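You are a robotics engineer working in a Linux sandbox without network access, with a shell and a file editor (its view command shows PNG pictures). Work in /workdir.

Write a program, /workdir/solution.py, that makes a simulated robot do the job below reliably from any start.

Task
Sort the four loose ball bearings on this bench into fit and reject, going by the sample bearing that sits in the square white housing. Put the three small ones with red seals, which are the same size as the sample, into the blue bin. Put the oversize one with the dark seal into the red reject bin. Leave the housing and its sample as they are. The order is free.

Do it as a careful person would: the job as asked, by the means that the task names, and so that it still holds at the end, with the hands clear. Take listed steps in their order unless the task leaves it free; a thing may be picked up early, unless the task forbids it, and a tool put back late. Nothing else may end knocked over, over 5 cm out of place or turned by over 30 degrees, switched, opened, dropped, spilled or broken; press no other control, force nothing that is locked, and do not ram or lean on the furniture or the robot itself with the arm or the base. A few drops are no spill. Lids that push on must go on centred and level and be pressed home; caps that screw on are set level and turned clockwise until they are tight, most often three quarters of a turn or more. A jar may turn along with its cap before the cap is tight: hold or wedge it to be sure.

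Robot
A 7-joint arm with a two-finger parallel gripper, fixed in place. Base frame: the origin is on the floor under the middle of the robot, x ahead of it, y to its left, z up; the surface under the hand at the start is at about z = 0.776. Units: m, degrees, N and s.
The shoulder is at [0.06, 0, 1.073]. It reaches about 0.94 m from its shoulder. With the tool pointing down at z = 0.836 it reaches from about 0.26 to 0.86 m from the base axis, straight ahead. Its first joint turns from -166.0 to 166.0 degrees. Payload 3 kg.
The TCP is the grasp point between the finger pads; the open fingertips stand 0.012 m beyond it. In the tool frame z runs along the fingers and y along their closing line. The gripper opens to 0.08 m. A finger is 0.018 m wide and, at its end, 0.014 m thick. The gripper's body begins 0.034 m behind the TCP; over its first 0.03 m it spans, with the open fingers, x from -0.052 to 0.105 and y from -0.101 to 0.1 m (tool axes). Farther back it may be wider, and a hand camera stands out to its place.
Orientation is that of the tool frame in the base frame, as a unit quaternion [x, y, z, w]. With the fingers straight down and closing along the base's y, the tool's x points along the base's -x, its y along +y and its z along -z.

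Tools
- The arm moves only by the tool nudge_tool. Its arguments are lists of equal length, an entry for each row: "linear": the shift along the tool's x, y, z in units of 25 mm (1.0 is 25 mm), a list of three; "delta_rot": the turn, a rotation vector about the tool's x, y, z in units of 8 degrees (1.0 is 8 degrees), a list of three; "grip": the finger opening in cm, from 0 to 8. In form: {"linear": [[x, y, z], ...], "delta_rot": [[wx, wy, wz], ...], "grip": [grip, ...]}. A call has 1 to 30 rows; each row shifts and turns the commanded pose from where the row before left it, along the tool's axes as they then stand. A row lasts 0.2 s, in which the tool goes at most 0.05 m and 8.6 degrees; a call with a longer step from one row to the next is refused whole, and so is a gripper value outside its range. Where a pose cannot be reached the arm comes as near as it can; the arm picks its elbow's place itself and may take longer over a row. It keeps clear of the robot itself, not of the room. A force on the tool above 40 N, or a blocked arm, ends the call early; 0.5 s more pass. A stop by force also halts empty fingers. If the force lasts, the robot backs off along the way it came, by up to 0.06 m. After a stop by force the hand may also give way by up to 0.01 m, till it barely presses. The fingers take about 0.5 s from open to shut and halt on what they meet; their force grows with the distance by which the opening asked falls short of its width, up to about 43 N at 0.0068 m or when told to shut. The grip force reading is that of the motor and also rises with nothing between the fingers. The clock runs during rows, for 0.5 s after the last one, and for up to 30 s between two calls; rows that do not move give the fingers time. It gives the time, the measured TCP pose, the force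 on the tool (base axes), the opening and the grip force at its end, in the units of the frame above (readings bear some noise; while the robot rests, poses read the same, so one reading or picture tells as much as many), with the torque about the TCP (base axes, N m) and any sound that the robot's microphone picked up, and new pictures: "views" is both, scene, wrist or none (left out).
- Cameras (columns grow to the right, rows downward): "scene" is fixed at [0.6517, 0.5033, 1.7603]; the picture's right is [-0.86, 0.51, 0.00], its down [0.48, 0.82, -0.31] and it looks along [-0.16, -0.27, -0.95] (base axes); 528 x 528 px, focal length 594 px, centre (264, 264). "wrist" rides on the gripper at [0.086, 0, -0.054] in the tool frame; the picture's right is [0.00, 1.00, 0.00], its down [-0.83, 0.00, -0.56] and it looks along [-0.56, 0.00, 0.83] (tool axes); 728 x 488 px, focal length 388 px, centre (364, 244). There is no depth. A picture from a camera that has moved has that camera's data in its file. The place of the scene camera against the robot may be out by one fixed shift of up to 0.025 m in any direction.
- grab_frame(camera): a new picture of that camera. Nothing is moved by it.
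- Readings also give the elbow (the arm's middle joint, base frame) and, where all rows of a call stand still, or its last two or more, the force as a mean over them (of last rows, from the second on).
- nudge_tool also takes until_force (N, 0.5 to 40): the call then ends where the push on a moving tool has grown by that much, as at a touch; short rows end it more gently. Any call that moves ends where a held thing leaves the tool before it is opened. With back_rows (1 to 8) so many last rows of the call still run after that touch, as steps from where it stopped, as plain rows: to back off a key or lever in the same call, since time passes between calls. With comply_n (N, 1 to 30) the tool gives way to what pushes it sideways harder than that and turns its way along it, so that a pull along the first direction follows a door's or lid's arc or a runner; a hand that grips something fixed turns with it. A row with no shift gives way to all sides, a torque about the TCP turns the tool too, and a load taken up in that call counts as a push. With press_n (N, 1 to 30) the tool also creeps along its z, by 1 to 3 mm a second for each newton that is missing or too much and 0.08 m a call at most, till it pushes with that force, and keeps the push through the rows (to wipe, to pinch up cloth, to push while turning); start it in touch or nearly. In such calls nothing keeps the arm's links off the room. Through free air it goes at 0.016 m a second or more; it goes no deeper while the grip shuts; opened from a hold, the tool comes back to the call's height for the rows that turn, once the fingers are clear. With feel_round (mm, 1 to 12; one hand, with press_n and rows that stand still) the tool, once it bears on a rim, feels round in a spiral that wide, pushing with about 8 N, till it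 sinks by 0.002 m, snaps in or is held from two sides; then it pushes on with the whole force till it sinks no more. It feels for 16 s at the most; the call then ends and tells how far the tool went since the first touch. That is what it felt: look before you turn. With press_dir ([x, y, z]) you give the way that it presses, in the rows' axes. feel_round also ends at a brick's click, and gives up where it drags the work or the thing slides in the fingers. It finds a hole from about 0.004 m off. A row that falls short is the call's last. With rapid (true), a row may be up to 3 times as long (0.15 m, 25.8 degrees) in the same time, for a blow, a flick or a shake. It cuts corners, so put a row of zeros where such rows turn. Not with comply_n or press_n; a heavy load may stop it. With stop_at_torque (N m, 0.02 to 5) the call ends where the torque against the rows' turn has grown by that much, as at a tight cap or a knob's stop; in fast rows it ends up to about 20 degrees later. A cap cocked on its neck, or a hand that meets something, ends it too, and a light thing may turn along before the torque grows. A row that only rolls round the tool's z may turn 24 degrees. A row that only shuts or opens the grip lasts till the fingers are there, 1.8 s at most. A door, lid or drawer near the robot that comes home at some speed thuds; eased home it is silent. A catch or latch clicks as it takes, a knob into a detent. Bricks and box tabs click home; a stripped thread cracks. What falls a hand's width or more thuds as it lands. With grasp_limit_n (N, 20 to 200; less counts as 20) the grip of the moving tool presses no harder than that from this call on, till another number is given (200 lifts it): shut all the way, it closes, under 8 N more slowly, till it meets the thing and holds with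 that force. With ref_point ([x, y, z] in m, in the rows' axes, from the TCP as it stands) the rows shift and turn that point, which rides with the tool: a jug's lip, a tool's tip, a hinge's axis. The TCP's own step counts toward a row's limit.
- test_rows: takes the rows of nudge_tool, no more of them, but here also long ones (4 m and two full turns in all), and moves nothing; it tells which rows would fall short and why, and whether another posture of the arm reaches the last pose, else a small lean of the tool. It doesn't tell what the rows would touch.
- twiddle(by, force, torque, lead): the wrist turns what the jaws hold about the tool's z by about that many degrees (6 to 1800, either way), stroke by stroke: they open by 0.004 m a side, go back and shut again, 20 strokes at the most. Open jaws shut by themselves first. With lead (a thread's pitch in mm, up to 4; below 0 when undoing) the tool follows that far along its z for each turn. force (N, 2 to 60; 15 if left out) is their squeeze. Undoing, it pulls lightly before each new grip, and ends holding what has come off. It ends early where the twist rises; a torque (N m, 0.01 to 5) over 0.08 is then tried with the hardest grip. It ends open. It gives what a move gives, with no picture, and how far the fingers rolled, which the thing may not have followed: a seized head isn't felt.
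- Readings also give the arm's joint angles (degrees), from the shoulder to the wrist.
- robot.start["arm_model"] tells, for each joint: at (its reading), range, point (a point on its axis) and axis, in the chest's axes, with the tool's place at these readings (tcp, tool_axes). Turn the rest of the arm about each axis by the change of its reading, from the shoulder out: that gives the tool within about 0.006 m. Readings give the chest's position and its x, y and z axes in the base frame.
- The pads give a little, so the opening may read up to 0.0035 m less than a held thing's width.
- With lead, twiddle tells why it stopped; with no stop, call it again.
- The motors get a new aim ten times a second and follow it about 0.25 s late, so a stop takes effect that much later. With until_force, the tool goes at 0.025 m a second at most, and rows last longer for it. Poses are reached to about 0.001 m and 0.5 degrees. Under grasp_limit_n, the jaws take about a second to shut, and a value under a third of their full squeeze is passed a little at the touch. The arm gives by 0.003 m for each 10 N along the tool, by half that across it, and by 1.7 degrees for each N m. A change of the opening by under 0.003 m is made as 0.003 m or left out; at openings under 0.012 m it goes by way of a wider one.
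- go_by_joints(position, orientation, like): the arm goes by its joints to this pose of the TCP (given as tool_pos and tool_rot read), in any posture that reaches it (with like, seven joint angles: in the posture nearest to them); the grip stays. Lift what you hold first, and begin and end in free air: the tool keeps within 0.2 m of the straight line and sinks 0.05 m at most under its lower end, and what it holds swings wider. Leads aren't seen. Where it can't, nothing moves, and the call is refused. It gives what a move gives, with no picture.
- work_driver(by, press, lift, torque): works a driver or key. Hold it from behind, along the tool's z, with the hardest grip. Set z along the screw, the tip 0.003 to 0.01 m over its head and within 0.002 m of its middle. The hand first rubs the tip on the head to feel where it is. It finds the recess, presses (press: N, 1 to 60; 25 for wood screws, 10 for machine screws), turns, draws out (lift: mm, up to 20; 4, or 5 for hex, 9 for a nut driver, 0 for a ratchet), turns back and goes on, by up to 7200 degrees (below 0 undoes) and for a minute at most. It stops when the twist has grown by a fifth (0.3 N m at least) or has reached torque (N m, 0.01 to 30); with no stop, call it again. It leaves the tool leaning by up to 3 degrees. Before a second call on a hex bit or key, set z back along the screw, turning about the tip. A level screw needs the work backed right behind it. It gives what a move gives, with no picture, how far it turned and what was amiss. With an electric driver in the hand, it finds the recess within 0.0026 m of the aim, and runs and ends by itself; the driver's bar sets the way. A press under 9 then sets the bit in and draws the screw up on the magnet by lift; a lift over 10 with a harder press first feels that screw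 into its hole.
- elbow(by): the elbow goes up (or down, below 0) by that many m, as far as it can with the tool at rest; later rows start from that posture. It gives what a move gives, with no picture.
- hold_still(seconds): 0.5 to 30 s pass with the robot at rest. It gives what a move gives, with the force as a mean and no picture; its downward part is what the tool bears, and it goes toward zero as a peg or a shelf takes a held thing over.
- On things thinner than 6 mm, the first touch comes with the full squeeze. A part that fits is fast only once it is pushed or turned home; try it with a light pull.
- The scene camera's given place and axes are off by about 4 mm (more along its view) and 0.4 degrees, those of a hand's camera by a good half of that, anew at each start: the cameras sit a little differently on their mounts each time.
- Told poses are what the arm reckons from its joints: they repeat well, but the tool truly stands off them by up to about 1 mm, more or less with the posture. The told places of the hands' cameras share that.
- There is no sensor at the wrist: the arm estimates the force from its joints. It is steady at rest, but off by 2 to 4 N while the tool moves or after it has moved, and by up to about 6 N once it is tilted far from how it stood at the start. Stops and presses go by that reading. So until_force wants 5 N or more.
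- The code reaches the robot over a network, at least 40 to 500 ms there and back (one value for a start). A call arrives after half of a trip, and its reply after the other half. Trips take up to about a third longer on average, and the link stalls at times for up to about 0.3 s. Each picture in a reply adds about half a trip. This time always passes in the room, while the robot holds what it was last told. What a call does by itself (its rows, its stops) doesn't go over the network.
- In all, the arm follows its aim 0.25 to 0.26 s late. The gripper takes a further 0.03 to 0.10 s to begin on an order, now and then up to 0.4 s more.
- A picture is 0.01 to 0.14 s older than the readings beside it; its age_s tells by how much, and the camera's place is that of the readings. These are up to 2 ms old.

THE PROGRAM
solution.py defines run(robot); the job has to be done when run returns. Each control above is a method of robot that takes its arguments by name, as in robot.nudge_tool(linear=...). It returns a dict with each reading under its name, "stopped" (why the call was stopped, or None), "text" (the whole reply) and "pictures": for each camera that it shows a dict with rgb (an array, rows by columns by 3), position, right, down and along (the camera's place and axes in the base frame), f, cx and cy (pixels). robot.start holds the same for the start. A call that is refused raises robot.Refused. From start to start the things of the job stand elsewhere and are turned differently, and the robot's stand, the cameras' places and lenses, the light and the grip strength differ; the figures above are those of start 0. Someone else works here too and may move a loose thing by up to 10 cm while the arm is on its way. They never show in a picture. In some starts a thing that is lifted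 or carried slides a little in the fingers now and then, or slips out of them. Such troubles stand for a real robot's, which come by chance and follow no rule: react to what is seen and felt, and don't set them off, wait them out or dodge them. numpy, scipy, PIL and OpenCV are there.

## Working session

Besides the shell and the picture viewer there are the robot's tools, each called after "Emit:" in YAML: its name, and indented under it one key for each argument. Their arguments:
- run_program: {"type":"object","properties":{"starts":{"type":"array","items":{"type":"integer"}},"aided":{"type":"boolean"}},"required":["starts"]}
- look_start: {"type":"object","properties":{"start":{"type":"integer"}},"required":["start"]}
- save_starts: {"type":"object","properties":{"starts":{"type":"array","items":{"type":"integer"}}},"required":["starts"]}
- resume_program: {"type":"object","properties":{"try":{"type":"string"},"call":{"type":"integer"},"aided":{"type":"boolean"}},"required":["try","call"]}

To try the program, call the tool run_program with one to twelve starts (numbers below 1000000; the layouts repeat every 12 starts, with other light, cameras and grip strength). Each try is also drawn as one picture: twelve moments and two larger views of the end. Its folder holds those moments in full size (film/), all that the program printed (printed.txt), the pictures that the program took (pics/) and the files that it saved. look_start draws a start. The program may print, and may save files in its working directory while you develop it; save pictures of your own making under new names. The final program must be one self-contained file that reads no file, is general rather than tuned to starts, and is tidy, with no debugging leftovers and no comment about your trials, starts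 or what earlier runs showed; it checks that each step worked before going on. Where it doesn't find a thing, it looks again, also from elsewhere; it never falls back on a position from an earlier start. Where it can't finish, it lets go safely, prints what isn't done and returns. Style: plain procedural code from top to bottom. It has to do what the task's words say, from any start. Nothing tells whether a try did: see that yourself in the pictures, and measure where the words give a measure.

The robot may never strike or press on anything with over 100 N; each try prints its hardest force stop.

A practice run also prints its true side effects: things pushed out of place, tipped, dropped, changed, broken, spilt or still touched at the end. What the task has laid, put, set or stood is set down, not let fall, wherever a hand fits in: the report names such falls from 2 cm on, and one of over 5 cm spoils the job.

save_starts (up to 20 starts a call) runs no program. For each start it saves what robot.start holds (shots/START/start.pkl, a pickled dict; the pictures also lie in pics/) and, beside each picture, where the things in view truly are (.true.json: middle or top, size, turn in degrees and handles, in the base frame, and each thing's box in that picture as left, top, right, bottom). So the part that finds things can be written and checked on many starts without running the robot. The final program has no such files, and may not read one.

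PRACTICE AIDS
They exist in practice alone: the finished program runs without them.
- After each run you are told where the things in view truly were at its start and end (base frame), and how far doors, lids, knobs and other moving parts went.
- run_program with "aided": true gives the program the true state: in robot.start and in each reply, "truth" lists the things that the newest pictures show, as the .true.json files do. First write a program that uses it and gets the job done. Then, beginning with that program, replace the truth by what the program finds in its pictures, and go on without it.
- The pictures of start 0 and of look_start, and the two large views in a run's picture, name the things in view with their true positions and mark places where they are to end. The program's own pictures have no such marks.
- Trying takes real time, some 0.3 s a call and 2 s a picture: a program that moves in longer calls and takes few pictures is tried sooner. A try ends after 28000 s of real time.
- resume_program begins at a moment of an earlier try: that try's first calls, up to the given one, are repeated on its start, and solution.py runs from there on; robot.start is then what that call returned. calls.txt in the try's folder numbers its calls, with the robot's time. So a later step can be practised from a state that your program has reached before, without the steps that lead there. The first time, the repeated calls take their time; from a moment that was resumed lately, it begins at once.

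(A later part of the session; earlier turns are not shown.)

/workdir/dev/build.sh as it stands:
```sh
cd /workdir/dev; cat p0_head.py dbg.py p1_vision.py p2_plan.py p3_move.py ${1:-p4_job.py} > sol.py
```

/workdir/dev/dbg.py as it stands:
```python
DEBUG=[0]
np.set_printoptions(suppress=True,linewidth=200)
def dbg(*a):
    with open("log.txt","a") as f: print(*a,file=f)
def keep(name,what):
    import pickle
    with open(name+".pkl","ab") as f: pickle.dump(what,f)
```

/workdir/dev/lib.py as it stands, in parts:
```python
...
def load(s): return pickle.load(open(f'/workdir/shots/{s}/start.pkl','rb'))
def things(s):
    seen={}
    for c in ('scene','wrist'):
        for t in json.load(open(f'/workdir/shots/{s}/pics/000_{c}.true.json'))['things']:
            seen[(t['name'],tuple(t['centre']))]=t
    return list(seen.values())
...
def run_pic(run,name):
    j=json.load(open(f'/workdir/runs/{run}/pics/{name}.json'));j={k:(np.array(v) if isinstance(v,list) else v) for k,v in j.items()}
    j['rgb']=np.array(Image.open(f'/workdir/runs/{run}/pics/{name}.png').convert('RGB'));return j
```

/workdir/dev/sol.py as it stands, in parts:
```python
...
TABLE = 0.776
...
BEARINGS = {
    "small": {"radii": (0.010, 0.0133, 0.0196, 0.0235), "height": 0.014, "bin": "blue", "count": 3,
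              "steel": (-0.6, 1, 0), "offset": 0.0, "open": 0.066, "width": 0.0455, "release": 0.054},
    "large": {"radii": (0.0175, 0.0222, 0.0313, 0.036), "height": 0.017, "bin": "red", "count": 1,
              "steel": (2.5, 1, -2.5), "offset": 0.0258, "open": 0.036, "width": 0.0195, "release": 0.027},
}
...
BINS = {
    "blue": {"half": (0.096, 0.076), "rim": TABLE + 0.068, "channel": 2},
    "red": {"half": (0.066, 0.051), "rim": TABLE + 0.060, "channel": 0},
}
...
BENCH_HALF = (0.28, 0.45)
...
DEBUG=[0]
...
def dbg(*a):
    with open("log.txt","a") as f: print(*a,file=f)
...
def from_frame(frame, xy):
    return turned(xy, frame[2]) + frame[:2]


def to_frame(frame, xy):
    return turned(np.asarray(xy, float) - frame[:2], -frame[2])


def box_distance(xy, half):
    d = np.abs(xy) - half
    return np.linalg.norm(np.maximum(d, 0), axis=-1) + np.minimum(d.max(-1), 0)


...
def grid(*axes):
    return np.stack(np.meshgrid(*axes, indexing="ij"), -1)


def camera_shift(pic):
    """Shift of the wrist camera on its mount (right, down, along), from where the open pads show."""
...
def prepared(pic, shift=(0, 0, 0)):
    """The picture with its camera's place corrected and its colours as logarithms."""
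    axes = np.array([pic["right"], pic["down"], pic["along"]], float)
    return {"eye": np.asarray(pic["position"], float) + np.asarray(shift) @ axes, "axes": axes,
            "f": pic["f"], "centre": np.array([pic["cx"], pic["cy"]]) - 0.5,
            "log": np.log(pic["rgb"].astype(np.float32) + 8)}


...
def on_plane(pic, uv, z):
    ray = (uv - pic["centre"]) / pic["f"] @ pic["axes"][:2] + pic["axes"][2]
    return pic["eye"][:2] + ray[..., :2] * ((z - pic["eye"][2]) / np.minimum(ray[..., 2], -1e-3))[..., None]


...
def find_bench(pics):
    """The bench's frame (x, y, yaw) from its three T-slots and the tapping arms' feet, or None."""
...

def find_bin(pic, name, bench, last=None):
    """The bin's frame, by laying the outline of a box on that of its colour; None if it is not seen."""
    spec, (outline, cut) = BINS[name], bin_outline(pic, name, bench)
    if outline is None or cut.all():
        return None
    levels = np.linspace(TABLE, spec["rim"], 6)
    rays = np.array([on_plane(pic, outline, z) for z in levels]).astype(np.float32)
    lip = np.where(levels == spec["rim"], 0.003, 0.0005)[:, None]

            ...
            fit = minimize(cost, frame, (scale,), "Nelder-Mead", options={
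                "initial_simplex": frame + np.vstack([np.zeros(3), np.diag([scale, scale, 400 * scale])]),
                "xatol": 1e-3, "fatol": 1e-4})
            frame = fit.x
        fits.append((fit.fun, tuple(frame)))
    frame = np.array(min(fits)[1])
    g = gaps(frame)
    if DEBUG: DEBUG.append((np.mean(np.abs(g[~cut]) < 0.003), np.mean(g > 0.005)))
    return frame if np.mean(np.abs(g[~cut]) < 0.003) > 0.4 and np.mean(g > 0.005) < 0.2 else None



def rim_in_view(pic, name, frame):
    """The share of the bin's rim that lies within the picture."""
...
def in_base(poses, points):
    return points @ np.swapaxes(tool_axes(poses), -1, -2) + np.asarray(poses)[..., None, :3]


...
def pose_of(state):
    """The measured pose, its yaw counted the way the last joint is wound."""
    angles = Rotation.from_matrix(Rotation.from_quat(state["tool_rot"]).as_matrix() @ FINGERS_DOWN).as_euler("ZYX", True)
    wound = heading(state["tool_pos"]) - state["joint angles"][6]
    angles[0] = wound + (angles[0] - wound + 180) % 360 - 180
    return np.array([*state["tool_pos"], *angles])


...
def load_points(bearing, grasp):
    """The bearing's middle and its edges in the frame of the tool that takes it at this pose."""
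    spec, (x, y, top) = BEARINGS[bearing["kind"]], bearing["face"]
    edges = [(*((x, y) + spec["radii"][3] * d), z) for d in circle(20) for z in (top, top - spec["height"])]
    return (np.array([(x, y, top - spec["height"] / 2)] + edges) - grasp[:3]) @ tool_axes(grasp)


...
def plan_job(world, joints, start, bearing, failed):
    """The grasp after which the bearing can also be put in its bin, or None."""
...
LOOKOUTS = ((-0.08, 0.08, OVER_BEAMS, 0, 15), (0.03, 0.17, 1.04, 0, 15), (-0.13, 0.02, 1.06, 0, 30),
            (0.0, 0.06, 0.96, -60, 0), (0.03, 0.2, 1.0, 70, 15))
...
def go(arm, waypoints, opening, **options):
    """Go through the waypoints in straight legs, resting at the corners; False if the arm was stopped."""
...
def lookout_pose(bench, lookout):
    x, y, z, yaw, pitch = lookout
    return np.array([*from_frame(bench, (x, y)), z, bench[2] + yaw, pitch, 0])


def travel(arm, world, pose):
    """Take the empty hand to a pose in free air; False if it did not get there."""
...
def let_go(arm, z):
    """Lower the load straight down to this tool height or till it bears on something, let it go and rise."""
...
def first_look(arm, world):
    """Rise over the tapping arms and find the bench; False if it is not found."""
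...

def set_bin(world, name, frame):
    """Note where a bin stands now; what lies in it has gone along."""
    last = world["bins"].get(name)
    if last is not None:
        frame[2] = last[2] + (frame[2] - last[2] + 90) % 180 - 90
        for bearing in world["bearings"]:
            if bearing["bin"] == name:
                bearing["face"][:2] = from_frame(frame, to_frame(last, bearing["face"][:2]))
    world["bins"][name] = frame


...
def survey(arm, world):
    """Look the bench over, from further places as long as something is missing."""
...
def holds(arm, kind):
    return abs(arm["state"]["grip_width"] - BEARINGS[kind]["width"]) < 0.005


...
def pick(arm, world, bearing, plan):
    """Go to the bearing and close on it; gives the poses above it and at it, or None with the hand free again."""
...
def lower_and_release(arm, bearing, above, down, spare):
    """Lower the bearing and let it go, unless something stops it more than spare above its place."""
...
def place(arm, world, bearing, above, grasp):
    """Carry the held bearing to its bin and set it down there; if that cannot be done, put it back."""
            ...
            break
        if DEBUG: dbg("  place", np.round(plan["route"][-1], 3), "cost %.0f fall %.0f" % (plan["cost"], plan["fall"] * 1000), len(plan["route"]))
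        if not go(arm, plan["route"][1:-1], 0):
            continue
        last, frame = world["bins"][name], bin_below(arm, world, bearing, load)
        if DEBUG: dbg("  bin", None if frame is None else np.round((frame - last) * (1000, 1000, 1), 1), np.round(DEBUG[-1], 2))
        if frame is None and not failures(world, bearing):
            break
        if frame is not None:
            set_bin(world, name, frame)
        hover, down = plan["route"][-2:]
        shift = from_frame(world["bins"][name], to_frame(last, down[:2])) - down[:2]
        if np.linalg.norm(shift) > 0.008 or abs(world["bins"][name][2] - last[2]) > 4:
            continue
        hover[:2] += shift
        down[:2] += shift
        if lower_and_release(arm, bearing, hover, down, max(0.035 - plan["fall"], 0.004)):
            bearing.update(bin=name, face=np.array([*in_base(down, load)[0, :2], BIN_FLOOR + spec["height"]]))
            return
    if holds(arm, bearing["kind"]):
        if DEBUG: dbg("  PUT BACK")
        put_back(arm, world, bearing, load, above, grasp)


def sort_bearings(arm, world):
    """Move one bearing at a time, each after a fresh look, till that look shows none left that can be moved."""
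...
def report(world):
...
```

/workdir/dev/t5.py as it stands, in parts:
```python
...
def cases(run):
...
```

View /tmp/v.png

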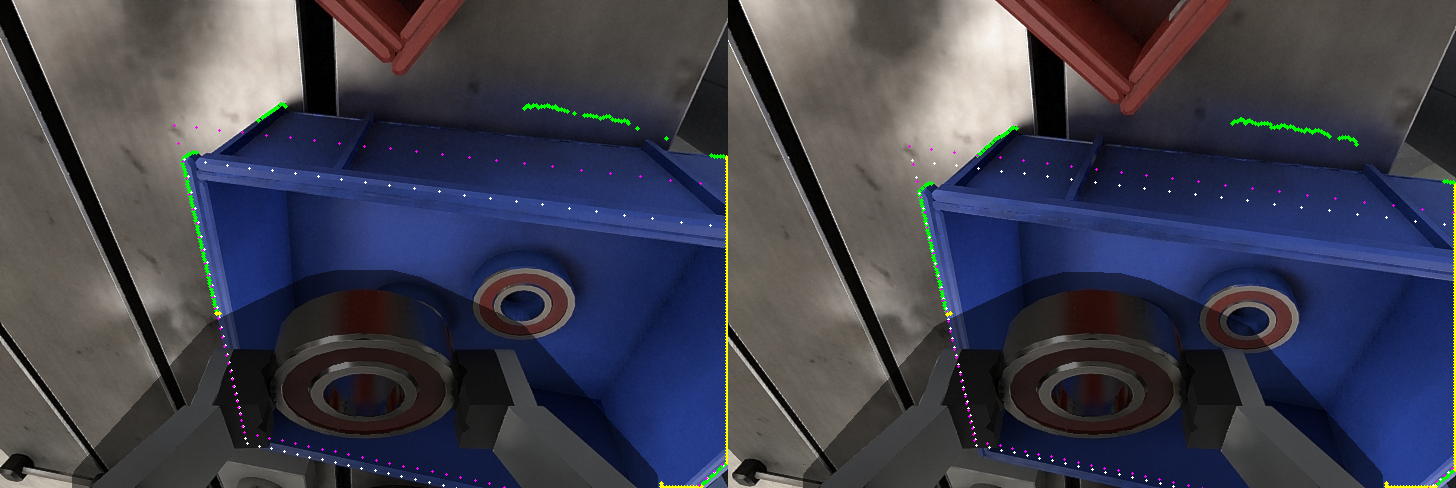

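```bash
cd /workdir/dev; cat > t6.py <<'E'
import pickle,glob,os,sys,numpy as np,cv2,json
import sol as S
from lib import *
from t5 import cases
def true_bin(s,name):
    for t in things(s%12):
        if t['name']=={'blue':'parts bin','red':'reject bin'}[name]: return np.array([*t['centre'][:2],t['yaw']+90])
out=[]
for d in sorted(glob.glob('/workdir/runs/01[0-2]_start*')):
    run=os.path.basename(d);s=int(run.split('start')[1])
    if not os.path.exists(d+'/bin.pkl'): continue
    for n,pic,name,bench,last in cases(run):
        pic['log']=pic['log'].astype(np.float16)
        out.append((run,n,pic,name,bench,last,true_bin(s,name)))
pickle.dump(out,open('hover.pkl','wb'));print(len(out))
E
python3 t6.py
cat > t7.py <<'E'
import pickle,sys,numpy as np,cv2
import sol as S
H=pickle.load(open('hover.pkl','rb'))
def err(f,t): 
    d=f-t;d[2]=(d[2]+90)%180-90;return np.linalg.norm(d[:2])*1000,abs(d[2])
E=[];L=[]
for run,n,pic,name,bench,last,true in H:
    pic['log']=pic['log'].astype(np.float32)
    f=S.find_bin(pic,name,bench,last)
    e=(99,99) if f is None else err(f,true);E.append(e);L.append(err(last,true))
    if e[0]>4 or e[1]>2.2: print(run,n,name,np.round(e,1),np.round(L[-1],1),np.round(S.DEBUG[-1],2))
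print('hover',np.percentile(E,[50,90,98,100],axis=0).T.round(1));print('survey',np.percentile(L,[50,90,98,100],axis=0).T.round(1))
E
python3 t7.py
```

```text
99
011_start12 036_wrist blue [3.4 2.3] [2.1 0.3] [1. 0.]
011_start12 073_wrist red [5.  0.1] [2.6 0.4] [0.94 0.02]
011_start14 090_wrist red [4.7 0.4] [1.9 0.1] [0.98 0.  ]
011_start20 017_wrist blue [4.3 2. ] [2.  0.2] [1. 0.]
011_start20 048_wrist blue [6.4 2.1] [1.9 0.2] [0.91 0.  ]
011_start21 046_wrist blue [3.3 2.4] [0.8 0.1] [0.99 0.  ]
011_start22 085_wrist blue [4.  2.5] [1.2 0.4] [0.99 0.  ]
011_start23 072_wrist blue [5.2 0.2] [0.5 0. ] [0.66 0.1 ]
012_start64 074_wrist blue [5.8 2. ] [1.5 0.3] [1. 0.]
012_start65 016_wrist blue [3.9 2.4] [1.7 0.2] [0.77 0.04]
012_start66 046_wrist blue [4.6 2.5] [1.3 0.6] [0.88 0.  ]
012_start69 073_wrist blue [9.9 0.3] [0.8 0.1] [0.83 0.  ]
012_start69 076_wrist blue [13.5  0.1] [9.9 0.3] [0.81 0.  ]
012_start69 081_wrist blue [13.4  0.3] [13.6  0.1] [0.81 0.  ]
012_start69 087_wrist blue [12.1  0.9] [13.4  0.3] [0.78 0.  ]
hover [[ 2.1  4.3 12.1 13.5]
 [ 0.9  2.   2.4  2.5]]
survey [[ 1.6  2.9 10.  13.6]
 [ 0.3  0.6  1.   1.2]]
```

```bash
cd /workdir/dev; cat > t8.py <<'E'
import pickle,sys,numpy as np,cv2
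import sol as S
from sol import *
H=pickle.load(open('hover.pkl','rb'))
for h in H: h[2]['log']=h[2]['log'].astype(np.float32)
def make(thr,order):
  def bin_outline(pic, name, bench):
    spec = BINS[name]
    colour = cv2.GaussianBlur(pic["log"][..., spec["channel"]] - pic["log"][..., 1], (0, 0), 0.8)
    rows, cols = colour.shape
    uv = grid(np.arange(rows), np.arange(cols))[..., ::-1]
    on_bench = box_distance(to_frame(bench, on_plane(pic, uv, TABLE + 0.03)), BENCH_HALF) < 0.12
    mask = cv2.morphologyEx(((colour > 0.36) & on_bench).astype(np.uint8), cv2.MORPH_OPEN, np.ones((3, 3), np.uint8))
    patches = [c[:, 0] for c in cv2.findContours(mask, cv2.RETR_EXTERNAL, cv2.CHAIN_APPROX_NONE)[0]]
    areas = [cv2.contourArea(on_plane(pic, c, spec["rim"]).astype(np.float32)) for c in patches]
    if not patches or max(areas) < 0.003:
        return None, None
    outline = patches[int(np.argmax(areas))]
    visible = cv2.erode((on_bench & ~np.isnan(colour)).astype(np.uint8), np.ones((5, 5), np.uint8), borderValue=0)
    step = cv2.morphologyEx(cv2.GaussianBlur(np.nan_to_num(colour),(0,0),1.0), cv2.MORPH_GRADIENT, np.ones((7, 7), np.uint8))
    def sharp(o): return o[((step>thr)|(visible==0))[o[:,1],o[:,0]]]
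    if order: outline=sharp(outline)
    hull = cv2.convexHull(outline)
    outline = outline[[cv2.pointPolygonTest(hull, point, True) < 4 for point in outline.tolist()]]
    outline=sharp(outline)
    outline = outline[::max(1, len(outline) // 200)]
    return outline.astype(float), visible[outline[:, 1], outline[:, 0]] == 0
  return bin_outline
def err(f,t): 
    d=f-t;d[2]=(d[2]+90)%180-90;return np.linalg.norm(d[:2])*1000,abs(d[2])
for thr,order in ((0,0),(0.15,0),(0.15,1),(0.25,1),(0.35,1)):
    S.bin_outline=make(thr,order);E=[]
    for run,n,pic,name,bench,last,true in H:
        f=S.find_bin(pic,name,bench,true+(0.001,0.001,0.3))
        e=(99,99) if f is None else err(f,true);E.append(e)
        if e[0]>6 or e[1]>3: print('  ',run,n,name,np.round(e,1),np.round(S.DEBUG[-1],2))
    print(thr,order,np.percentile(E,[50,90,98,100],axis=0).T.round(1).tolist())
E
python3 t8.py
```

```text
   011_start20 048_wrist blue [6.4 2.1] [0.91 0.  ]
   012_start69 073_wrist blue [9.9 0.3] [0.83 0.  ]
   012_start69 076_wrist blue [13.5  0.1] [0.81 0.  ]
   012_start69 081_wrist blue [13.4  0.3] [0.81 0.  ]
   012_start69 087_wrist blue [12.   0.9] [0.78 0.  ]
0 0 [[2.1, 4.3, 12.1, 13.5], [0.9, 2.0, 2.4, 2.5]]
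   011_start20 048_wrist blue [6.4 2.1] [0.9 0. ]
0.15 0 [[1.9, 3.9, 4.8, 6.4], [0.8, 2.0, 2.4, 2.5]]
   011_start20 048_wrist blue [6.4 2.1] [0.9 0. ]
0.15 1 [[1.9, 3.9, 4.8, 6.4], [0.8, 2.0, 2.4, 2.5]]
0.25 1 [[1.9, 3.8, 4.6, 5.8], [0.7, 1.9, 2.3, 2.5]]
0.35 1 [[1.9, 3.9, 4.8, 5.8], [0.8, 1.9, 2.5, 2.5]]
```

```bash
cd /workdir/dev; cp p1_vision.py p1_vision_v1.py; python3 - <<'E'
s=open('p1_vision.py').read()
a=s.index('    outline = patches[int(np.argmax(areas))]');b=s.index('def find_bin(')
s=s[:a]+'''    cut = cv2.erode((on_bench & ~np.isnan(colour)).astype(np.uint8), np.ones((5, 5), np.uint8), borderValue=0) == 0
    step = cv2.morphologyEx(cv2.GaussianBlur(np.nan_to_num(colour), (0, 0), 1), cv2.MORPH_GRADIENT, np.ones((7, 7)))
    outline = patches[int(np.argmax(areas))]
    outline = outline[((step > 0.2) | cut)[outline[:, 1], outline[:, 0]]]   # a reflection in the steel top fades softly
    if len(outline) < 20:
        return None, None
    hull = cv2.convexHull(outline)   # a box has no dents in its outline: those are glare or things in front
    outline = outline[[cv2.pointPolygonTest(hull, point, True) < 4 for point in outline.tolist()]]
    outline = outline[::max(1, len(outline) // 200)]
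    return outline.astype(float), cut[outline[:, 1], outline[:, 0]]


'''+s[b:]
s=s.replace("else None\n\n\n\ndef rim_in_view","else None\n\n\ndef rim_in_view")
open('p1_vision.py','w').write(s)

s=open('p4_job.py').read()
a=s.index('        if frame is not None:\n            set_bin(world, name, frame)\n        hover, down');b=s.index('        if lower_and_release(arm, bearing, hover')
s=s[:a]+'''        if frame is not None and has_moved(last, frame):
            set_bin(world, name, frame)
            continue
        hover, down = plan["route"][-2:]
'''+s[b:]
s=s.replace('''def set_bin(world, name, frame):''','''def has_moved(last, frame):
    return np.linalg.norm(frame[:2] - last[:2]) > 0.01 or abs((frame[2] - last[2] + 90) % 180 - 90) > 5


def set_bin(world, name, frame):''')
s=s.replace('''        frame[2] = last[2] + (frame[2] - last[2] + 90) % 180 - 90
        for bearing''','''        frame[2] = last[2] + (frame[2] - last[2] + 90) % 180 - 90
        for bearing''')
open('p4_job.py','w').write(s)
E
sh build.sh; python3 t7.py
cat > t9.py <<'E'
import pickle,glob,os,sys,numpy as np,cv2,json
import sol as S
from lib import *
def true_bin(s,name):
    for t in things(s%12):
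        if t['name']=={'blue':'parts bin','red':'reject bin'}[name]: return np.array([*t['centre'][:2],t['yaw']+90])
def err(f,t): 
    d=f-t;d[2]=(d[2]+90)%180-90;return np.linalg.norm(d[:2])*1000,abs(d[2])
E=[]
for d in sorted(glob.glob('/workdir/runs/0*_start*')):
    run=os.path.basename(d);s=int(run.split('start')[1])
    if run<'009': continue
    shift=S.camera_shift(run_pic(run,'000_wrist'))
    n=[os.path.basename(p)[:-4] for p in sorted(glob.glob(d+'/pics/*wrist.png'))][2]
    pic=S.prepared(run_pic(run,n),shift);bench=S.find_bench([pic])
    for name in S.BINS:
        f=S.find_bin(pic,name,bench);e=(99,99) if f is None else err(f,true_bin(s,name));E.append(e)
        if e[0]>3 or e[1]>1.2 or S.DEBUG[-1][0]<0.75: print(run,n,name,np.round(e,1),np.round(S.DEBUG[-1],2))
print(len(E),np.percentile(E,[50,90,98,100],axis=0).T.round(1))
E
python3 t9.py
```

```text
011_start12 036_wrist blue [3.4 2.3] [2.1 0.3] [1. 0.]
011_start14 090_wrist red [4.8 0.4] [1.9 0.1] [0.98 0.  ]
011_start20 017_wrist blue [4.3 2. ] [2.  0.2] [1. 0.]
011_start20 048_wrist blue [5.1 1.2] [1.9 0.2] [0.89 0.  ]
011_start21 046_wrist blue [3.3 2.4] [0.8 0.1] [0.99 0.  ]
011_start22 085_wrist blue [4.  2.5] [1.2 0.4] [1. 0.]
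012_start64 074_wrist blue [5.8 2. ] [1.5 0.3] [1. 0.]
012_start66 046_wrist blue [4.6 2.5] [1.3 0.6] [0.87 0.  ]
012_start66 083_wrist red [1.2 2.2] [3.3 0.1] [0.92 0.01]
hover [[1.9 3.8 4.8 5.8]
 [0.7 1.9 2.4 2.5]]
survey [[ 1.6  2.9 10.  13.6]
 [ 0.3  0.6  1.   1.2]]
009_start2 006_wrist red [3.5 0. ] [0.99 0.  ]
010_start4 006_wrist blue [3.5 0.4] [1. 0.]
010_start4 006_wrist red [3.9 0.7] [0.89 0.03]
010_start8 006_wrist blue [4.8 0.4] [0.95 0.  ]
010_start8 006_wrist red [4.3 0.3] [0.98 0.  ]
011_start13 006_wrist red [4.4 0.1] [0.94 0.  ]
011_start15 006_wrist blue [3.3 0. ] [0.96 0.  ]
011_start16 006_wrist red [3.  1.3] [0.9  0.03]
012_start50 005_wrist red [4.2 0.1] [0.94 0.01]
012_start61 006_wrist red [3.8 0.3] [0.95 0.  ]
72 [[1.7 3.5 4.4 4.8]
 [0.3 0.6 0.9 1.3]]
```

```bash
cd /workdir/runs; sed -n 1,9p 012_start50/log.txt | cut -c1-210; sed -n 1,9p 012_start66/log.txt | cut -c1-210;  sed -n 9,17p 012_start69/log.txt | cut -c1-210
```

```text
survey t5 0 4 [('s', None, 0.526, 0.549), ('s', None, 0.473, 0.618), ('s', None, 0.503, 0.769), ('l', None, 0.588, 0.659)] {'red': [0.565, 0.231, 77.205], 'blue': [0.29, 0.351, 117.335]}
pick small [  0.526   0.549   0.793  10.    -15.      0.   ] cost 5 total 11 3 [ 61.  12. -14.  75.   4. 109.   3.]
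  close [1.9 0.7] dz -0.4 c 1.07
  STOP t20.3 stopped in row 3: the force on the tool changed by as much as was asked; th [0.5272, 0.5514, 0.8033] [-0.6, 0.4, 1.7]
  at [-0.3  1.6 10.4  0.1  0.2  0.3] [ 1. -0. -2. -0.  3.  1. -2.]
  FAILED pick
survey t25 0 4 [('s', None, 0.526, 0.608), ('s', None, 0.473, 0.619), ('s', None, 0.503, 0.77), ('l', None, 0.588, 0.659)] {'red': [0.564, 0.231, 76.892], 'blue': [0.29, 0.352, 117.384]}
pick small [ 0.473  0.619  0.791 20.     0.     0.   ] cost 2 total 7 3 [ 60.  11. -12.  76.   3. 108.   3.]
  close [2.3 0.8] dz -0.2 c 1.19
survey t6 0 4 [('s', None, 0.531, 0.496), ('s', None, 0.43, 0.529), ('s', None, 0.433, 0.7), ('l', None, 0.554, 0.616)] {'blue': [0.386, 0.337, 129.541], 'red': [0.547, 0.152, 56.928]}
pick small [ 0.43   0.529  0.791 30.     0.     0.   ] cost 2 total 6 3 [ 54.   2.  -8.  88.  -0. 106.   0.]
  close [-0.5 -0.5] dz 1.4 c 1.20
  STOP t21.7 stopped in row 4: the force on the tool changed by as much as was asked; th [0.4304, 0.5292, 0.8026] [-0.8, 2.0, 1.8]
  at [ 1.1  0.4 11.6  0.   0.2  0.1] [ 1. -1. -1.  0.  1.  1. -1.]
  FAILED pick
survey t26 0 4 [('s', None, 0.531, 0.496), ('s', None, 0.412, 0.586), ('s', None, 0.433, 0.7), ('l', None, 0.554, 0.616)] {'blue': [0.386, 0.337, 129.571], 'red': [0.547, 0.152, 57.106]}
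pick small [ 0.412  0.586  0.792 30.     5.     0.   ] cost 3 total 8 3 [ 51.   1.  -6.  88.   0. 105.   0.]
  close [-0.6 -0.7] dz 1.1 c 1.22
survey t37 0 4 [('s', None, 0.697, 0.184), ('s', 'blue', 0.441, 0.021), ('s', None, 0.772, 0.263), ('l', None, 0.82, 0.071)] {'blue': [0.413, -0.008, 177.108], 'red': [0.466, -0.202, 141.686]}
pick small [  0.697   0.184   0.792 -20.      5.      0.   ] cost 3 total 13 3 [  2.  -3.  -1.  93.   0. 104.   1.]
  close [ 0.6 -0.8] dz 1.6 c 1.34
  STOP t53.2 stopped in row 3: the force on the tool changed by as much as was asked; th [0.6978, 0.1839, 0.803] [2.7, 2.1, 2.4]
  at [ 0.4  0.2 11.3 -0.1 -0.2 -0. ] [ 0. -1. -0.  0. -0.  1.  0.]
  FAILED pick
survey t58 0 4 [('s', None, 0.7, 0.122), ('s', 'blue', 0.441, 0.02), ('s', None, 0.772, 0.263), ('l', None, 0.821, 0.071)] {'blue': [0.413, -0.008, 177.078], 'red': [0.466, -0.202, 141.767]}
pick small [0.7   0.122 0.791 0.    0.    0.   ] cost 2 total 12 3 [  2.  -3.  -0.  93.   0. 104.   1.]
  close [-0.5 -0.9] dz 0.5 c 1.26
```

```bash
cd /workdir/dev; cat > stage.py <<'E'


# ---- development only: stage an awkward state, then do the job afresh
SCEN = %SCEN%
real_run = run


def grab(arm, world, kind, avoid=None):
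    for _ in range(5):
        survey(arm, world)
        c = [b for b in world["bearings"] if b["kind"] == kind and b["bin"] is None and b["face"][2] < TABLE + 0.02
             and all(np.linalg.norm(b["face"][:2] - a) > 0.04 for a in STAGED)]
        b = min(c, key=lambda b: np.hypot(*b["face"][:2]))
        plan = plan_job(world, arm["state"]["joint angles"], pose_of(arm["state"]), b, [])
        held = pick(arm, world, b, plan)
        if held:
            go(arm, [held[0]], 0)
            if holds(arm, kind):
                return b, held
STAGED = []


def drop_at(arm, world, kind, where, yaw=None):
    for _ in range(4):
        b, (above, grasp) = grab(arm, world, kind)
        xy = np.asarray(where(world))
        load = load_points(b, grasp)
        p = above.copy()
        if yaw is not None and abs(p[4]) < 11:
            y = yaw(world); p[3] += (y - p[3] + 90) % 180 - 90
        p[:2] += xy - in_base(p, load)[0, :2]
        go(arm, [p], 0)
        if holds(arm, kind):
            let_go(arm, grasp[2]); STAGED.append(xy); return


def wrong_bin(arm, world, kind):
    right = BEARINGS[kind]["bin"]
    for _ in range(4):
        b, held = grab(arm, world, kind)
        BEARINGS[kind]["bin"] = "red" if right == "blue" else "blue"
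        place(arm, world, b, *held)
        BEARINGS[kind]["bin"] = right
        if b["bin"]: return


def beside(frame, half, r, towards):
    sides = [from_frame(frame, np.array(d) * (np.array(half) + r)) for d in ((1, 0), (-1, 0), (0, 1), (0, -1))]
    i = int(np.argmin([np.linalg.norm(s - towards) for s in sides]))
    return sides[i], frame[2] + (0 if i < 2 else 90)


def run(robot):
    arm = {"robot": robot, "state": robot.start, "shift": camera_shift(robot.start["pictures"]["wrist"])}
    world = {"bench": None, "housing": None, "bins": {}, "bearings": [], "clutter": None, "failed": []}
    scen = SCEN[tuple(np.round(robot.start["tool_pos"], 3).tolist())]
    first_look(arm, world); survey(arm, world)
    mid = from_frame(world["bench"], (0.0, 0.2))
    if scen == "wrong":
        wrong_bin(arm, world, "large"); wrong_bin(arm, world, "small")
    if scen == "wall":
        xy, y = beside(world["bins"]["blue"], BINS["blue"]["half"], 0.0235 + 0.008, mid)
        drop_at(arm, world, "small", lambda w: xy, lambda w: y)
        xy2, y2 = beside(world["housing"], (0.04, 0.04), 0.0235 + 0.005, from_frame(world["bench"], (0.3, 0.25)))
        drop_at(arm, world, "small", lambda w: xy2, lambda w: y2)
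    if scen in ("stack", "lean"):
        big = [b for b in world["bearings"] if b["kind"] == "large"][0]["face"][:2]
        d = {"stack": 0.008, "lean": 0.042}[scen]
        drop_at(arm, world, "small", lambda w: [b for b in w["bearings"] if b["kind"] == "large"][0]["face"][:2] - d * big / np.linalg.norm(big))
        if scen == "lean":
            def on_small(w):
                c = [b for b in w["bearings"] if b["kind"] == "small" and np.linalg.norm(b["face"][:2] - STAGED[0]) > 0.04 and np.linalg.norm(b["face"][:2] - pose_of(arm["state"])[:2]) > 0.03]
                return c[0]["face"][:2] * (1 - 0.03 / np.linalg.norm(c[0]["face"][:2]))
            drop_at(arm, world, "small", on_small)
    if scen[:3] == "xy:":
        for kind, xy in eval(scen[3:]):
            drop_at(arm, world, kind, lambda w: xy)
    dbg("STAGED", scen, STAGED)
    travel(arm, world, lookout_pose(world["bench"], LOOKOUTS[0]))
    print("staged at t", arm["state"]["t"])
    world.update(housing=None, bins={}, bearings=[], clutter=None, failed=[])
    sort_bearings(arm, world)
    report(world)
E
cat > mkstage.py <<'E'
import sys,numpy as np
from lib import load
sc=eval(sys.argv[1])
d={tuple(np.round(load(s)['tool_pos'],3).tolist()):v for s,v in sc.items()}
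assert len(d)==len(sc)
open('/workdir/solution.py','w').write(open('sol.py').read()+open('stage.py').read().replace('%SCEN%',repr(d)))
E
python3 mkstage.py '{0:"wrong",7:"wrong",6:"wall",8:"stack",9:"lean",5:"xy:[(\"small\",(0.625,0.46))]"}'; cd ..; python3 -c "import solution"
```

```text
(no output)
```

Emit:
run_program:
  starts: [0,7,6,8,9,5]

```text
start 0: the program ran to its end; ended at 242 s after 90 calls; force stops 0; side effects: none; picture: runs/013_start0/film.png
truly, at the start (base frame, m): small ball bearing middle [0.692, 0.186, 0.783], turned -5.0 degrees; parts bin middle [0.407, 0.274, 0.81], turned -89.0 degrees; large ball bearing middle [0.779, 0.362, 0.784], turned -32.0 degrees; reject bin middle [0.494, 0.055, 0.806], turned -17.0 degrees; small ball bearing middle [0.718, 0.457, 0.783], turned 158.0 degrees; small ball bearing middle [0.685, 0.386, 0.783], turned -173.0 degrees; second bench front tapping arm housing middle [0.609, -0.042, 1.095], turned to 0.0 degrees (shut -110.0, open 110.0); second bench rear tapping arm power switch middle [0.514, 0.549, 1.19], turned to 0.0 degrees (shut 0.0, open 90.0); first housing bearing middle [0.55, 0.43, 0.805], slid to 0.0 (shut 0.0, open 0.012); bearing housing middle [0.55, 0.43, 0.788], turned 0.0 degrees
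truly, at the end (base frame, m): small ball bearing middle [0.504, 0.052, 0.786], turned -5.0 degrees; parts bin middle [0.407, 0.274, 0.81], turned -89.0 degrees; large ball bearing middle [0.406, 0.274, 0.787], turned -30.0 degrees; reject bin middle [0.494, 0.055, 0.806], turned -17.0 degrees; small ball bearing middle [0.339, 0.305, 0.786], turned 118.0 degrees; small ball bearing middle [0.469, 0.289, 0.786], turned -175.0 degrees; second bench front tapping arm housing middle [0.609, -0.042, 1.095], turned to 0.0 degrees (shut -110.0, open 110.0); second bench rear tapping arm power switch middle [0.514, 0.549, 1.19], turned to 0.0 degrees (shut 0.0, open 90.0)
truly, parts that move: second bench front tapping arm housing turns from -110 (shut) to 110 (open) degrees: 0 at the start, 0 to 0 on the way, 0 at the end; second bench rear tapping arm power switch turns from 0 (shut) to 90 (open) degrees: 0 at the start, 0 to 0 on the way, 0 at the end; first housing bearing slides from 0 (shut) to 12 (open) mm: 0 at the start, 0 to 0 on the way, 0 at the end; second bench rear tapping arm housing turns from -110 (shut) to 110 (open) degrees: 0 at the start, 0 to 0 on the way, 0 at the end
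staged at t 105.4
Not done: 2 of 3 small in the blue bin.
Not done: 0 of 1 large in the red bin.

start 7: the program ran to its end; ended at 172 s after 72 calls; force stops 0; side effects: none; picture: runs/013_start7/film.png
truly, at the start (base frame, m): small ball bearing middle [0.484, 0.462, 0.783], turned -117.0 degrees; parts bin middle [0.315, 0.302, 0.81], turned 160.0 degrees; large ball bearing middle [0.507, 0.647, 0.784], turned 110.0 degrees; reject bin middle [0.473, 0.114, 0.806], turned -126.0 degrees; small ball bearing middle [0.346, 0.691, 0.783], turned 105.0 degrees; small ball bearing middle [0.404, 0.575, 0.783], turned -2.0 degrees; second bench front tapping arm power switch middle [0.6, 0.104, 1.19], turned to 0.0 degrees (shut 0.0, open 90.0); second bench front tapping arm housing middle [0.602, 0.259, 1.095], turned to 0.0 degrees (shut -110.0, open 110.0)
truly, at the end (base frame, m): small ball bearing middle [0.469, 0.116, 0.786], turned -107.0 degrees; parts bin middle [0.315, 0.302, 0.81], turned 160.0 degrees; large ball bearing middle [0.306, 0.306, 0.787], turned 110.0 degrees; reject bin middle [0.473, 0.114, 0.806], turned -126.0 degrees; small ball bearing middle [0.35, 0.357, 0.786], turned 129.0 degrees; small ball bearing middle [0.345, 0.25, 0.786], turned 120.0 degrees; second bench front tapping arm elbow middle [0.613, 0.551, 1.24], turned to -0.0 degrees (shut -77.0, open 223.0); second bench front tapping arm housing middle [0.602, 0.259, 1.095], turned to 0.0 degrees (shut -110.0, open 110.0); second bench rear tapping arm power switch middle [0.116, 0.61, 1.19], turned to 0.0 degrees (shut 0.0, open 90.0); second bench front tapping arm power switch middle [0.6, 0.104, 1.19], turned to 0.0 degrees (shut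 0.0, open 90.0)
truly, parts that move: second bench front tapping arm power switch turns from 0 (shut) to 90 (open) degrees: 0 at the start, 0 to 0 on the way, 0 at the end; second bench front tapping arm housing turns from -110 (shut) to 110 (open) degrees: 0 at the start, 0 to 0 on the way, 0 at the end; second bench front tapping arm elbow turns from -77 (shut) to 223 (open) degrees: -0 at the start, -0 to -0 on the way, -0 at the end; second bench rear tapping arm power switch turns from 0 (shut) to 90 (open) degrees: 0 at the start, 0 to 0 on the way, 0 at the end; first housing bearing slides from 0 (shut) to 12 (open) mm: 0 at the start, 0 to 0 on the way, 0 at the end; second bench rear tapping arm housing turns from -110 (shut) to 110 (open) degrees: 0 at the start, 0 to 0 on the way, 0 at the end
staged at t 78.6
Not done: 2 of 3 small in the blue bin.
Not done: 0 of 1 large in the red bin.

start 6: the program ran to its end; ended at 272 s after 97 calls; force stops 0; side effects: none; picture: runs/013_start6/film.png
truly, at the start (base frame, m): small ball bearing middle [0.528, 0.494, 0.783], turned 65.0 degrees; parts bin middle [0.385, 0.338, 0.81], turned -141.0 degrees; large ball bearing middle [0.552, 0.614, 0.784], turned 86.0 degrees; reject bin middle [0.544, 0.153, 0.806], turned 147.0 degrees; small ball bearing middle [0.431, 0.699, 0.783], turned 78.0 degrees; small ball bearing middle [0.428, 0.528, 0.783], turned -51.0 degrees; first housing bearing middle [0.262, 0.516, 0.805], slid to 0.0 (shut 0.0, open 0.012); bearing housing middle [0.262, 0.516, 0.788], turned 45.0 degrees; second bench rear tapping arm housing middle [0.189, 0.725, 1.095], turned to 0.0 degrees (shut -110.0, open 110.0)
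truly, at the end (base frame, m): small ball bearing middle [0.378, 0.3, 0.786], turned 95.0 degrees; parts bin middle [0.385, 0.338, 0.81], turned -141.0 degrees; large ball bearing middle [0.555, 0.162, 0.787], turned 125.0 degrees; reject bin middle [0.544, 0.153, 0.806], turned 147.0 degrees; small ball bearing middle [0.348, 0.359, 0.786], turned 99.0 degrees; small ball bearing middle [0.432, 0.326, 0.786], turned -173.0 degrees; second bench front tapping arm elbow middle [0.648, 0.516, 1.24], turned to -0.0 degrees (shut -77.0, open 223.0); second bench front tapping arm housing middle [0.637, 0.224, 1.095], turned to 0.0 degrees (shut -110.0, open 110.0); second bench front tapping arm gas spring rod middle [0.747, 0.486, 1.285], turned to -0.0 degrees (shut -80.0, open 80.0); second bench front tapping arm power switch middle [0.635, 0.069, 1.19], turned to 0.0 degrees (shut 0.0, open 90.0)
truly, parts that move: first housing bearing slides from 0 (shut) to 12 (open) mm: 0 at the start, 0 to 0 on the way, 0 at the end; second bench rear tapping arm housing turns from -110 (shut) to 110 (open) degrees: 0 at the start, 0 to 0 on the way, -0 at the end; second bench front tapping arm elbow turns from -77 (shut) to 223 (open) degrees: -0 at the start, -0 to -0 on the way, -0 at the end; second bench front tapping arm housing turns from -110 (shut) to 110 (open) degrees: 0 at the start, 0 to 0 on the way, 0 at the end; second bench front tapping arm gas spring rod turns from -80 (shut) to 80 (open) degrees: -0 at the start, -0 to -0 on the way, -0 at the end; second bench front tapping arm power switch turns from 0 (shut) to 90 (open) degrees: 0 at the start, 0 to 0 on the way, 0 at the end
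staged at t 71.7
Done: 3 of 3 small in the blue bin.
Done: 1 of 1 large in the red bin.

start 8: the program ran to its end; ended at 491 s after 171 calls; force stops 2, the hardest at 61 N; side effects: none; picture: runs/013_start8/film.png
truly, at the start (base frame, m): small ball bearing middle [0.483, 0.44, 0.783], turned -37.0 degrees; parts bin middle [0.263, 0.353, 0.81], turned 101.0 degrees; large ball bearing middle [0.546, 0.652, 0.784], turned 77.0 degrees; reject bin middle [0.414, 0.152, 0.806], turned -160.0 degrees; small ball bearing middle [0.334, 0.69, 0.783], turned -49.0 degrees; small ball bearing middle [0.393, 0.595, 0.783], turned -95.0 degrees; second bench rear tapping arm power switch middle [0.116, 0.61, 1.19], turned to 0.0 degrees (shut 0.0, open 90.0); first housing bearing middle [0.226, 0.551, 0.805], slid to 0.0 (shut 0.0, open 0.012); bearing housing middle [0.226, 0.551, 0.788], turned 45.0 degrees; second bench rear tapping arm housing middle [0.154, 0.761, 1.095], turned to 0.0 degrees (shut -110.0, open 110.0)
truly, at the end (base frame, m): small ball bearing middle [0.542, 0.652, 0.8], turned -37.0 degrees; parts bin middle [0.263, 0.353, 0.81], turned 101.0 degrees; large ball bearing middle [0.546, 0.652, 0.784], turned 77.0 degrees; reject bin middle [0.414, 0.152, 0.806], turned -160.0 degrees; small ball bearing middle [0.309, 0.333, 0.786], turned -90.0 degrees; small ball bearing middle [0.237, 0.352, 0.786], turned -56.0 degrees; second bench front tapping arm elbow middle [0.618, 0.551, 1.24], turned to 0.0 degrees (shut -77.0, open 223.0); second bench front tapping arm housing middle [0.605, 0.259, 1.095], turned to -0.5 degrees (shut -110.0, open 110.0); second bench rear tapping arm power switch middle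 [0.116, 0.61, 1.19], turned to 0.0 degrees (shut 0.0, open 90.0); second bench front tapping arm power switch middle [0.601, 0.104, 1.19], turned to 0.0 degrees (shut 0.0, open 90.0)
truly, parts that move: second bench rear tapping arm power switch turns from 0 (shut) to 90 (open) degrees: 0 at the start, 0 to 0 on the way, 0 at the end; first housing bearing slides from 0 (shut) to 12 (open) mm: 0 at the start, 0 to 0 on the way, 0 at the end; second bench rear tapping arm housing turns from -110 (shut) to 110 (open) degrees: 0 at the start, 0 to 0 on the way, 0 at the end; second bench front tapping arm elbow turns from -77 (shut) to 223 (open) degrees: -0 at the start, -0 to -0 on the way, 0 at the end; second bench front tapping arm housing turns from -110 (shut) to 110 (open) degrees: 0 at the start, -0.5 to 0 on the way, -0.5 at the end; second bench front tapping arm power switch turns from 0 (shut) to 90 (open) degrees: 0 at the start, 0 to 0 on the way, 0 at the end; second bench right drawer slides from 0 (shut) to 380 (open) mm: 0 at the start, 0 to 0 on the way, 0 at the end; second bench right door latch turns from 0 (shut) to 90 (open) degrees: 0 at the start, 0 to 0 on the way, 0 at the end
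staged at t 37.5
Not done: 2 of 3 small in the blue bin.
Not done: 0 of 1 large in the red bin.
1 large not found.

start 9: the program ran to its end; ended at 340 s after 120 calls; force stops 1, the hardest at 40 N; side effects: none; picture: runs/013_start9/film.png
truly, at the start (base frame, m): small ball bearing middle [0.634, -0.005, 0.783], turned 32.0 degrees; parts bin middle [0.413, -0.009, 0.81], turned -93.0 degrees; large ball bearing middle [0.82, 0.07, 0.784], turned 120.0 degrees; reject bin middle [0.467, -0.202, 0.806], turned 52.0 degrees; small ball bearing middle [0.772, 0.261, 0.783], turned 117.0 degrees; small ball bearing middle [0.697, 0.183, 0.783], turned 171.0 degrees; second bench front tapping arm housing middle [0.609, -0.242, 1.095], turned to 0.0 degrees (shut -110.0, open 110.0); second bench front tapping arm power switch middle [0.498, -0.35, 1.19], turned to 0.0 degrees (shut 0.0, open 90.0); second bench front tapping arm elbow middle [0.823, -0.044, 1.24], turned to -0.0 degrees (shut -77.0, open 223.0); second bench front tapping arm gas spring rod middle [0.872, -0.134, 1.285], turned to -0.0 degrees (shut -80.0, open 80.0); shop rag middle [0.776, -0.123, 0.788], its own corners [[0.811, -0.055, 0.793], [0.853, -0.139, 0.777], [0.73, -0.153, 0.777], [0.7, -0.104, 0.777]], 36% lying open
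truly, at the end (base frame, m): small ball bearing middle [0.453, 0.021, 0.786], turned 47.0 degrees; parts bin middle [0.413, -0.009, 0.81], turned -93.0 degrees; large ball bearing middle [0.457, -0.194, 0.787], turned 63.0 degrees; reject bin middle [0.467, -0.202, 0.806], turned 52.0 degrees; small ball bearing middle [0.451, -0.037, 0.786], turned 67.0 degrees; small ball bearing middle [0.386, -0.021, 0.786], turned -171.0 degrees; second bench front tapping arm elbow middle [0.823, -0.044, 1.24], turned to 0.0 degrees (shut -77.0, open 223.0); second bench front tapping arm housing middle [0.609, -0.242, 1.095], turned to -0.0 degrees (shut -110.0, open 110.0); second bench rear tapping arm power switch middle [0.514, 0.349, 1.19], turned to 0.0 degrees (shut 0.0, open 90.0); second bench front tapping arm gas spring rod middle [0.872, -0.134, 1.285], turned to -0.0 degrees (shut -80.0, open 80.0); second bench front tapping arm power switch middle [0.498, -0.35, 1.19], turned to 0.0 degrees (shut 0.0, open 90.0)
truly, parts that move: second bench front tapping arm housing turns from -110 (shut) to 110 (open) degrees: 0 at the start, 0 to 0 on the way, -0 at the end; second bench front tapping arm power switch turns from 0 (shut) to 90 (open) degrees: 0 at the start, 0 to 0 on the way, 0 at the end; second bench front tapping arm elbow turns from -77 (shut) to 223 (open) degrees: -0 at the start, -0 to -0 on the way, 0 at the end; second bench front tapping arm gas spring rod turns from -80 (shut) to 80 (open) degrees: -0 at the start, -0 to -0 on the way, -0 at the end; second bench rear tapping arm power switch turns from 0 (shut) to 90 (open) degrees: 0 at the start, 0 to 0 on the way, 0 at the end; first housing bearing slides from 0 (shut) to 12 (open) mm: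 0 at the start, 0 to 0 on the way, 0 at the end; second bench rear tapping arm housing turns from -110 (shut) to 110 (open) degrees: 0 at the start, 0 to 0 on the way, 0 at the end
staged at t 74.2
Done: 3 of 3 small in the blue bin.
Done: 1 of 1 large in the red bin.

start 5: the program ran to its end; ended at 188 s after 74 calls; force stops 0; side effects: tap3 holder was pushed out of place; tap3 housing was changed; picture: runs/013_start5/film.png
truly, at the start (base frame, m): small ball bearing middle [0.499, 0.479, 0.783], turned 70.0 degrees; parts bin middle [0.313, 0.334, 0.81], turned -158.0 degrees; large ball bearing middle [0.578, 0.619, 0.784], turned -140.0 degrees; reject bin middle [0.453, 0.124, 0.806], turned 4.0 degrees; small ball bearing middle [0.407, 0.689, 0.783], turned 163.0 degrees; small ball bearing middle [0.441, 0.537, 0.783], turned 60.0 degrees; second bench front tapping arm housing middle [0.602, 0.259, 1.095], turned to 0.0 degrees (shut -110.0, open 110.0); second bench front tapping arm elbow middle [0.613, 0.551, 1.24], turned to -0.0 degrees (shut -77.0, open 223.0); bearing housing middle [0.226, 0.552, 0.788], turned 45.0 degrees; second bench rear tapping arm housing middle [0.154, 0.761, 1.095], turned to 0.0 degrees (shut -110.0, open 110.0); second bench front tapping arm power switch middle [0.6, 0.104, 1.19], turned to 0.0 degrees (shut 0.0, open 90.0); shop rag middle [0.636, 0.461, 0.788], its own corners [[0.612, 0.534, 0.793], [0.702, 0.505, 0.777], [0.624, 0.408, 0.777], [0.568, 0.421, 0.777]], 36% lying open; second bench front tapping arm gas spring rod middle [0.712, 0.522, 1.285], turned to -0.0 degrees (shut -80.0, open 80.0); gas spring middle [0.289, 0.756, 0.787], turned 47.0 degrees
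truly, at the end (base frame, m): small ball bearing middle [0.626, 0.461, 0.787], turned 70.0 degrees; parts bin middle [0.314, 0.335, 0.81], turned -158.0 degrees; large ball bearing middle [0.46, 0.115, 0.787], turned -139.0 degrees; reject bin middle [0.454, 0.124, 0.806], turned 4.0 degrees; small ball bearing middle [0.319, 0.407, 0.786], turned 72.0 degrees; small ball bearing middle [0.32, 0.314, 0.786], turned 67.0 degrees; second bench front tapping arm housing middle [0.66, 0.252, 1.095], turned to -12.3 degrees (shut -110.0, open 110.0); second bench front tapping arm power switch middle [0.624, 0.101, 1.19], turned to 0.0 degrees (shut 0.0, open 90.0)
truly, parts that move: second bench front tapping arm housing turns from -110 (shut) to 110 (open) degrees: 0 at the start, -12.3 to 0 on the way, -12.3 at the end; second bench front tapping arm elbow turns from -77 (shut) to 223 (open) degrees: -0 at the start, -0 to 6.1 on the way, 6.1 at the end; second bench rear tapping arm housing turns from -110 (shut) to 110 (open) degrees: 0 at the start, 0 to 0 on the way, 0 at the end; second bench front tapping arm power switch turns from 0 (shut) to 90 (open) degrees: 0 at the start, 0 to 0 on the way, 0 at the end; second bench front tapping arm gas spring rod turns from -80 (shut) to 80 (open) degrees: -0 at the start, -0 to -0 on the way, 0 at the end; first housing bearing slides from 0 (shut) to 12 (open) mm: 0 at the start, 0 to 0 on the way, 0 at the end; second bench right drawer slides from 0 (shut) to 380 (open) mm: 0 at the start, 0 to 0 on the way, 0 at the end; second bench right door latch turns from 0 (shut) to 90 (open) degrees: 0 at the start, 0 to 0 on the way, 0 at the end
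staged at t 39.2
Not done: 2 of 3 small in the blue bin.
Done: 1 of 1 large in the red bin.
```

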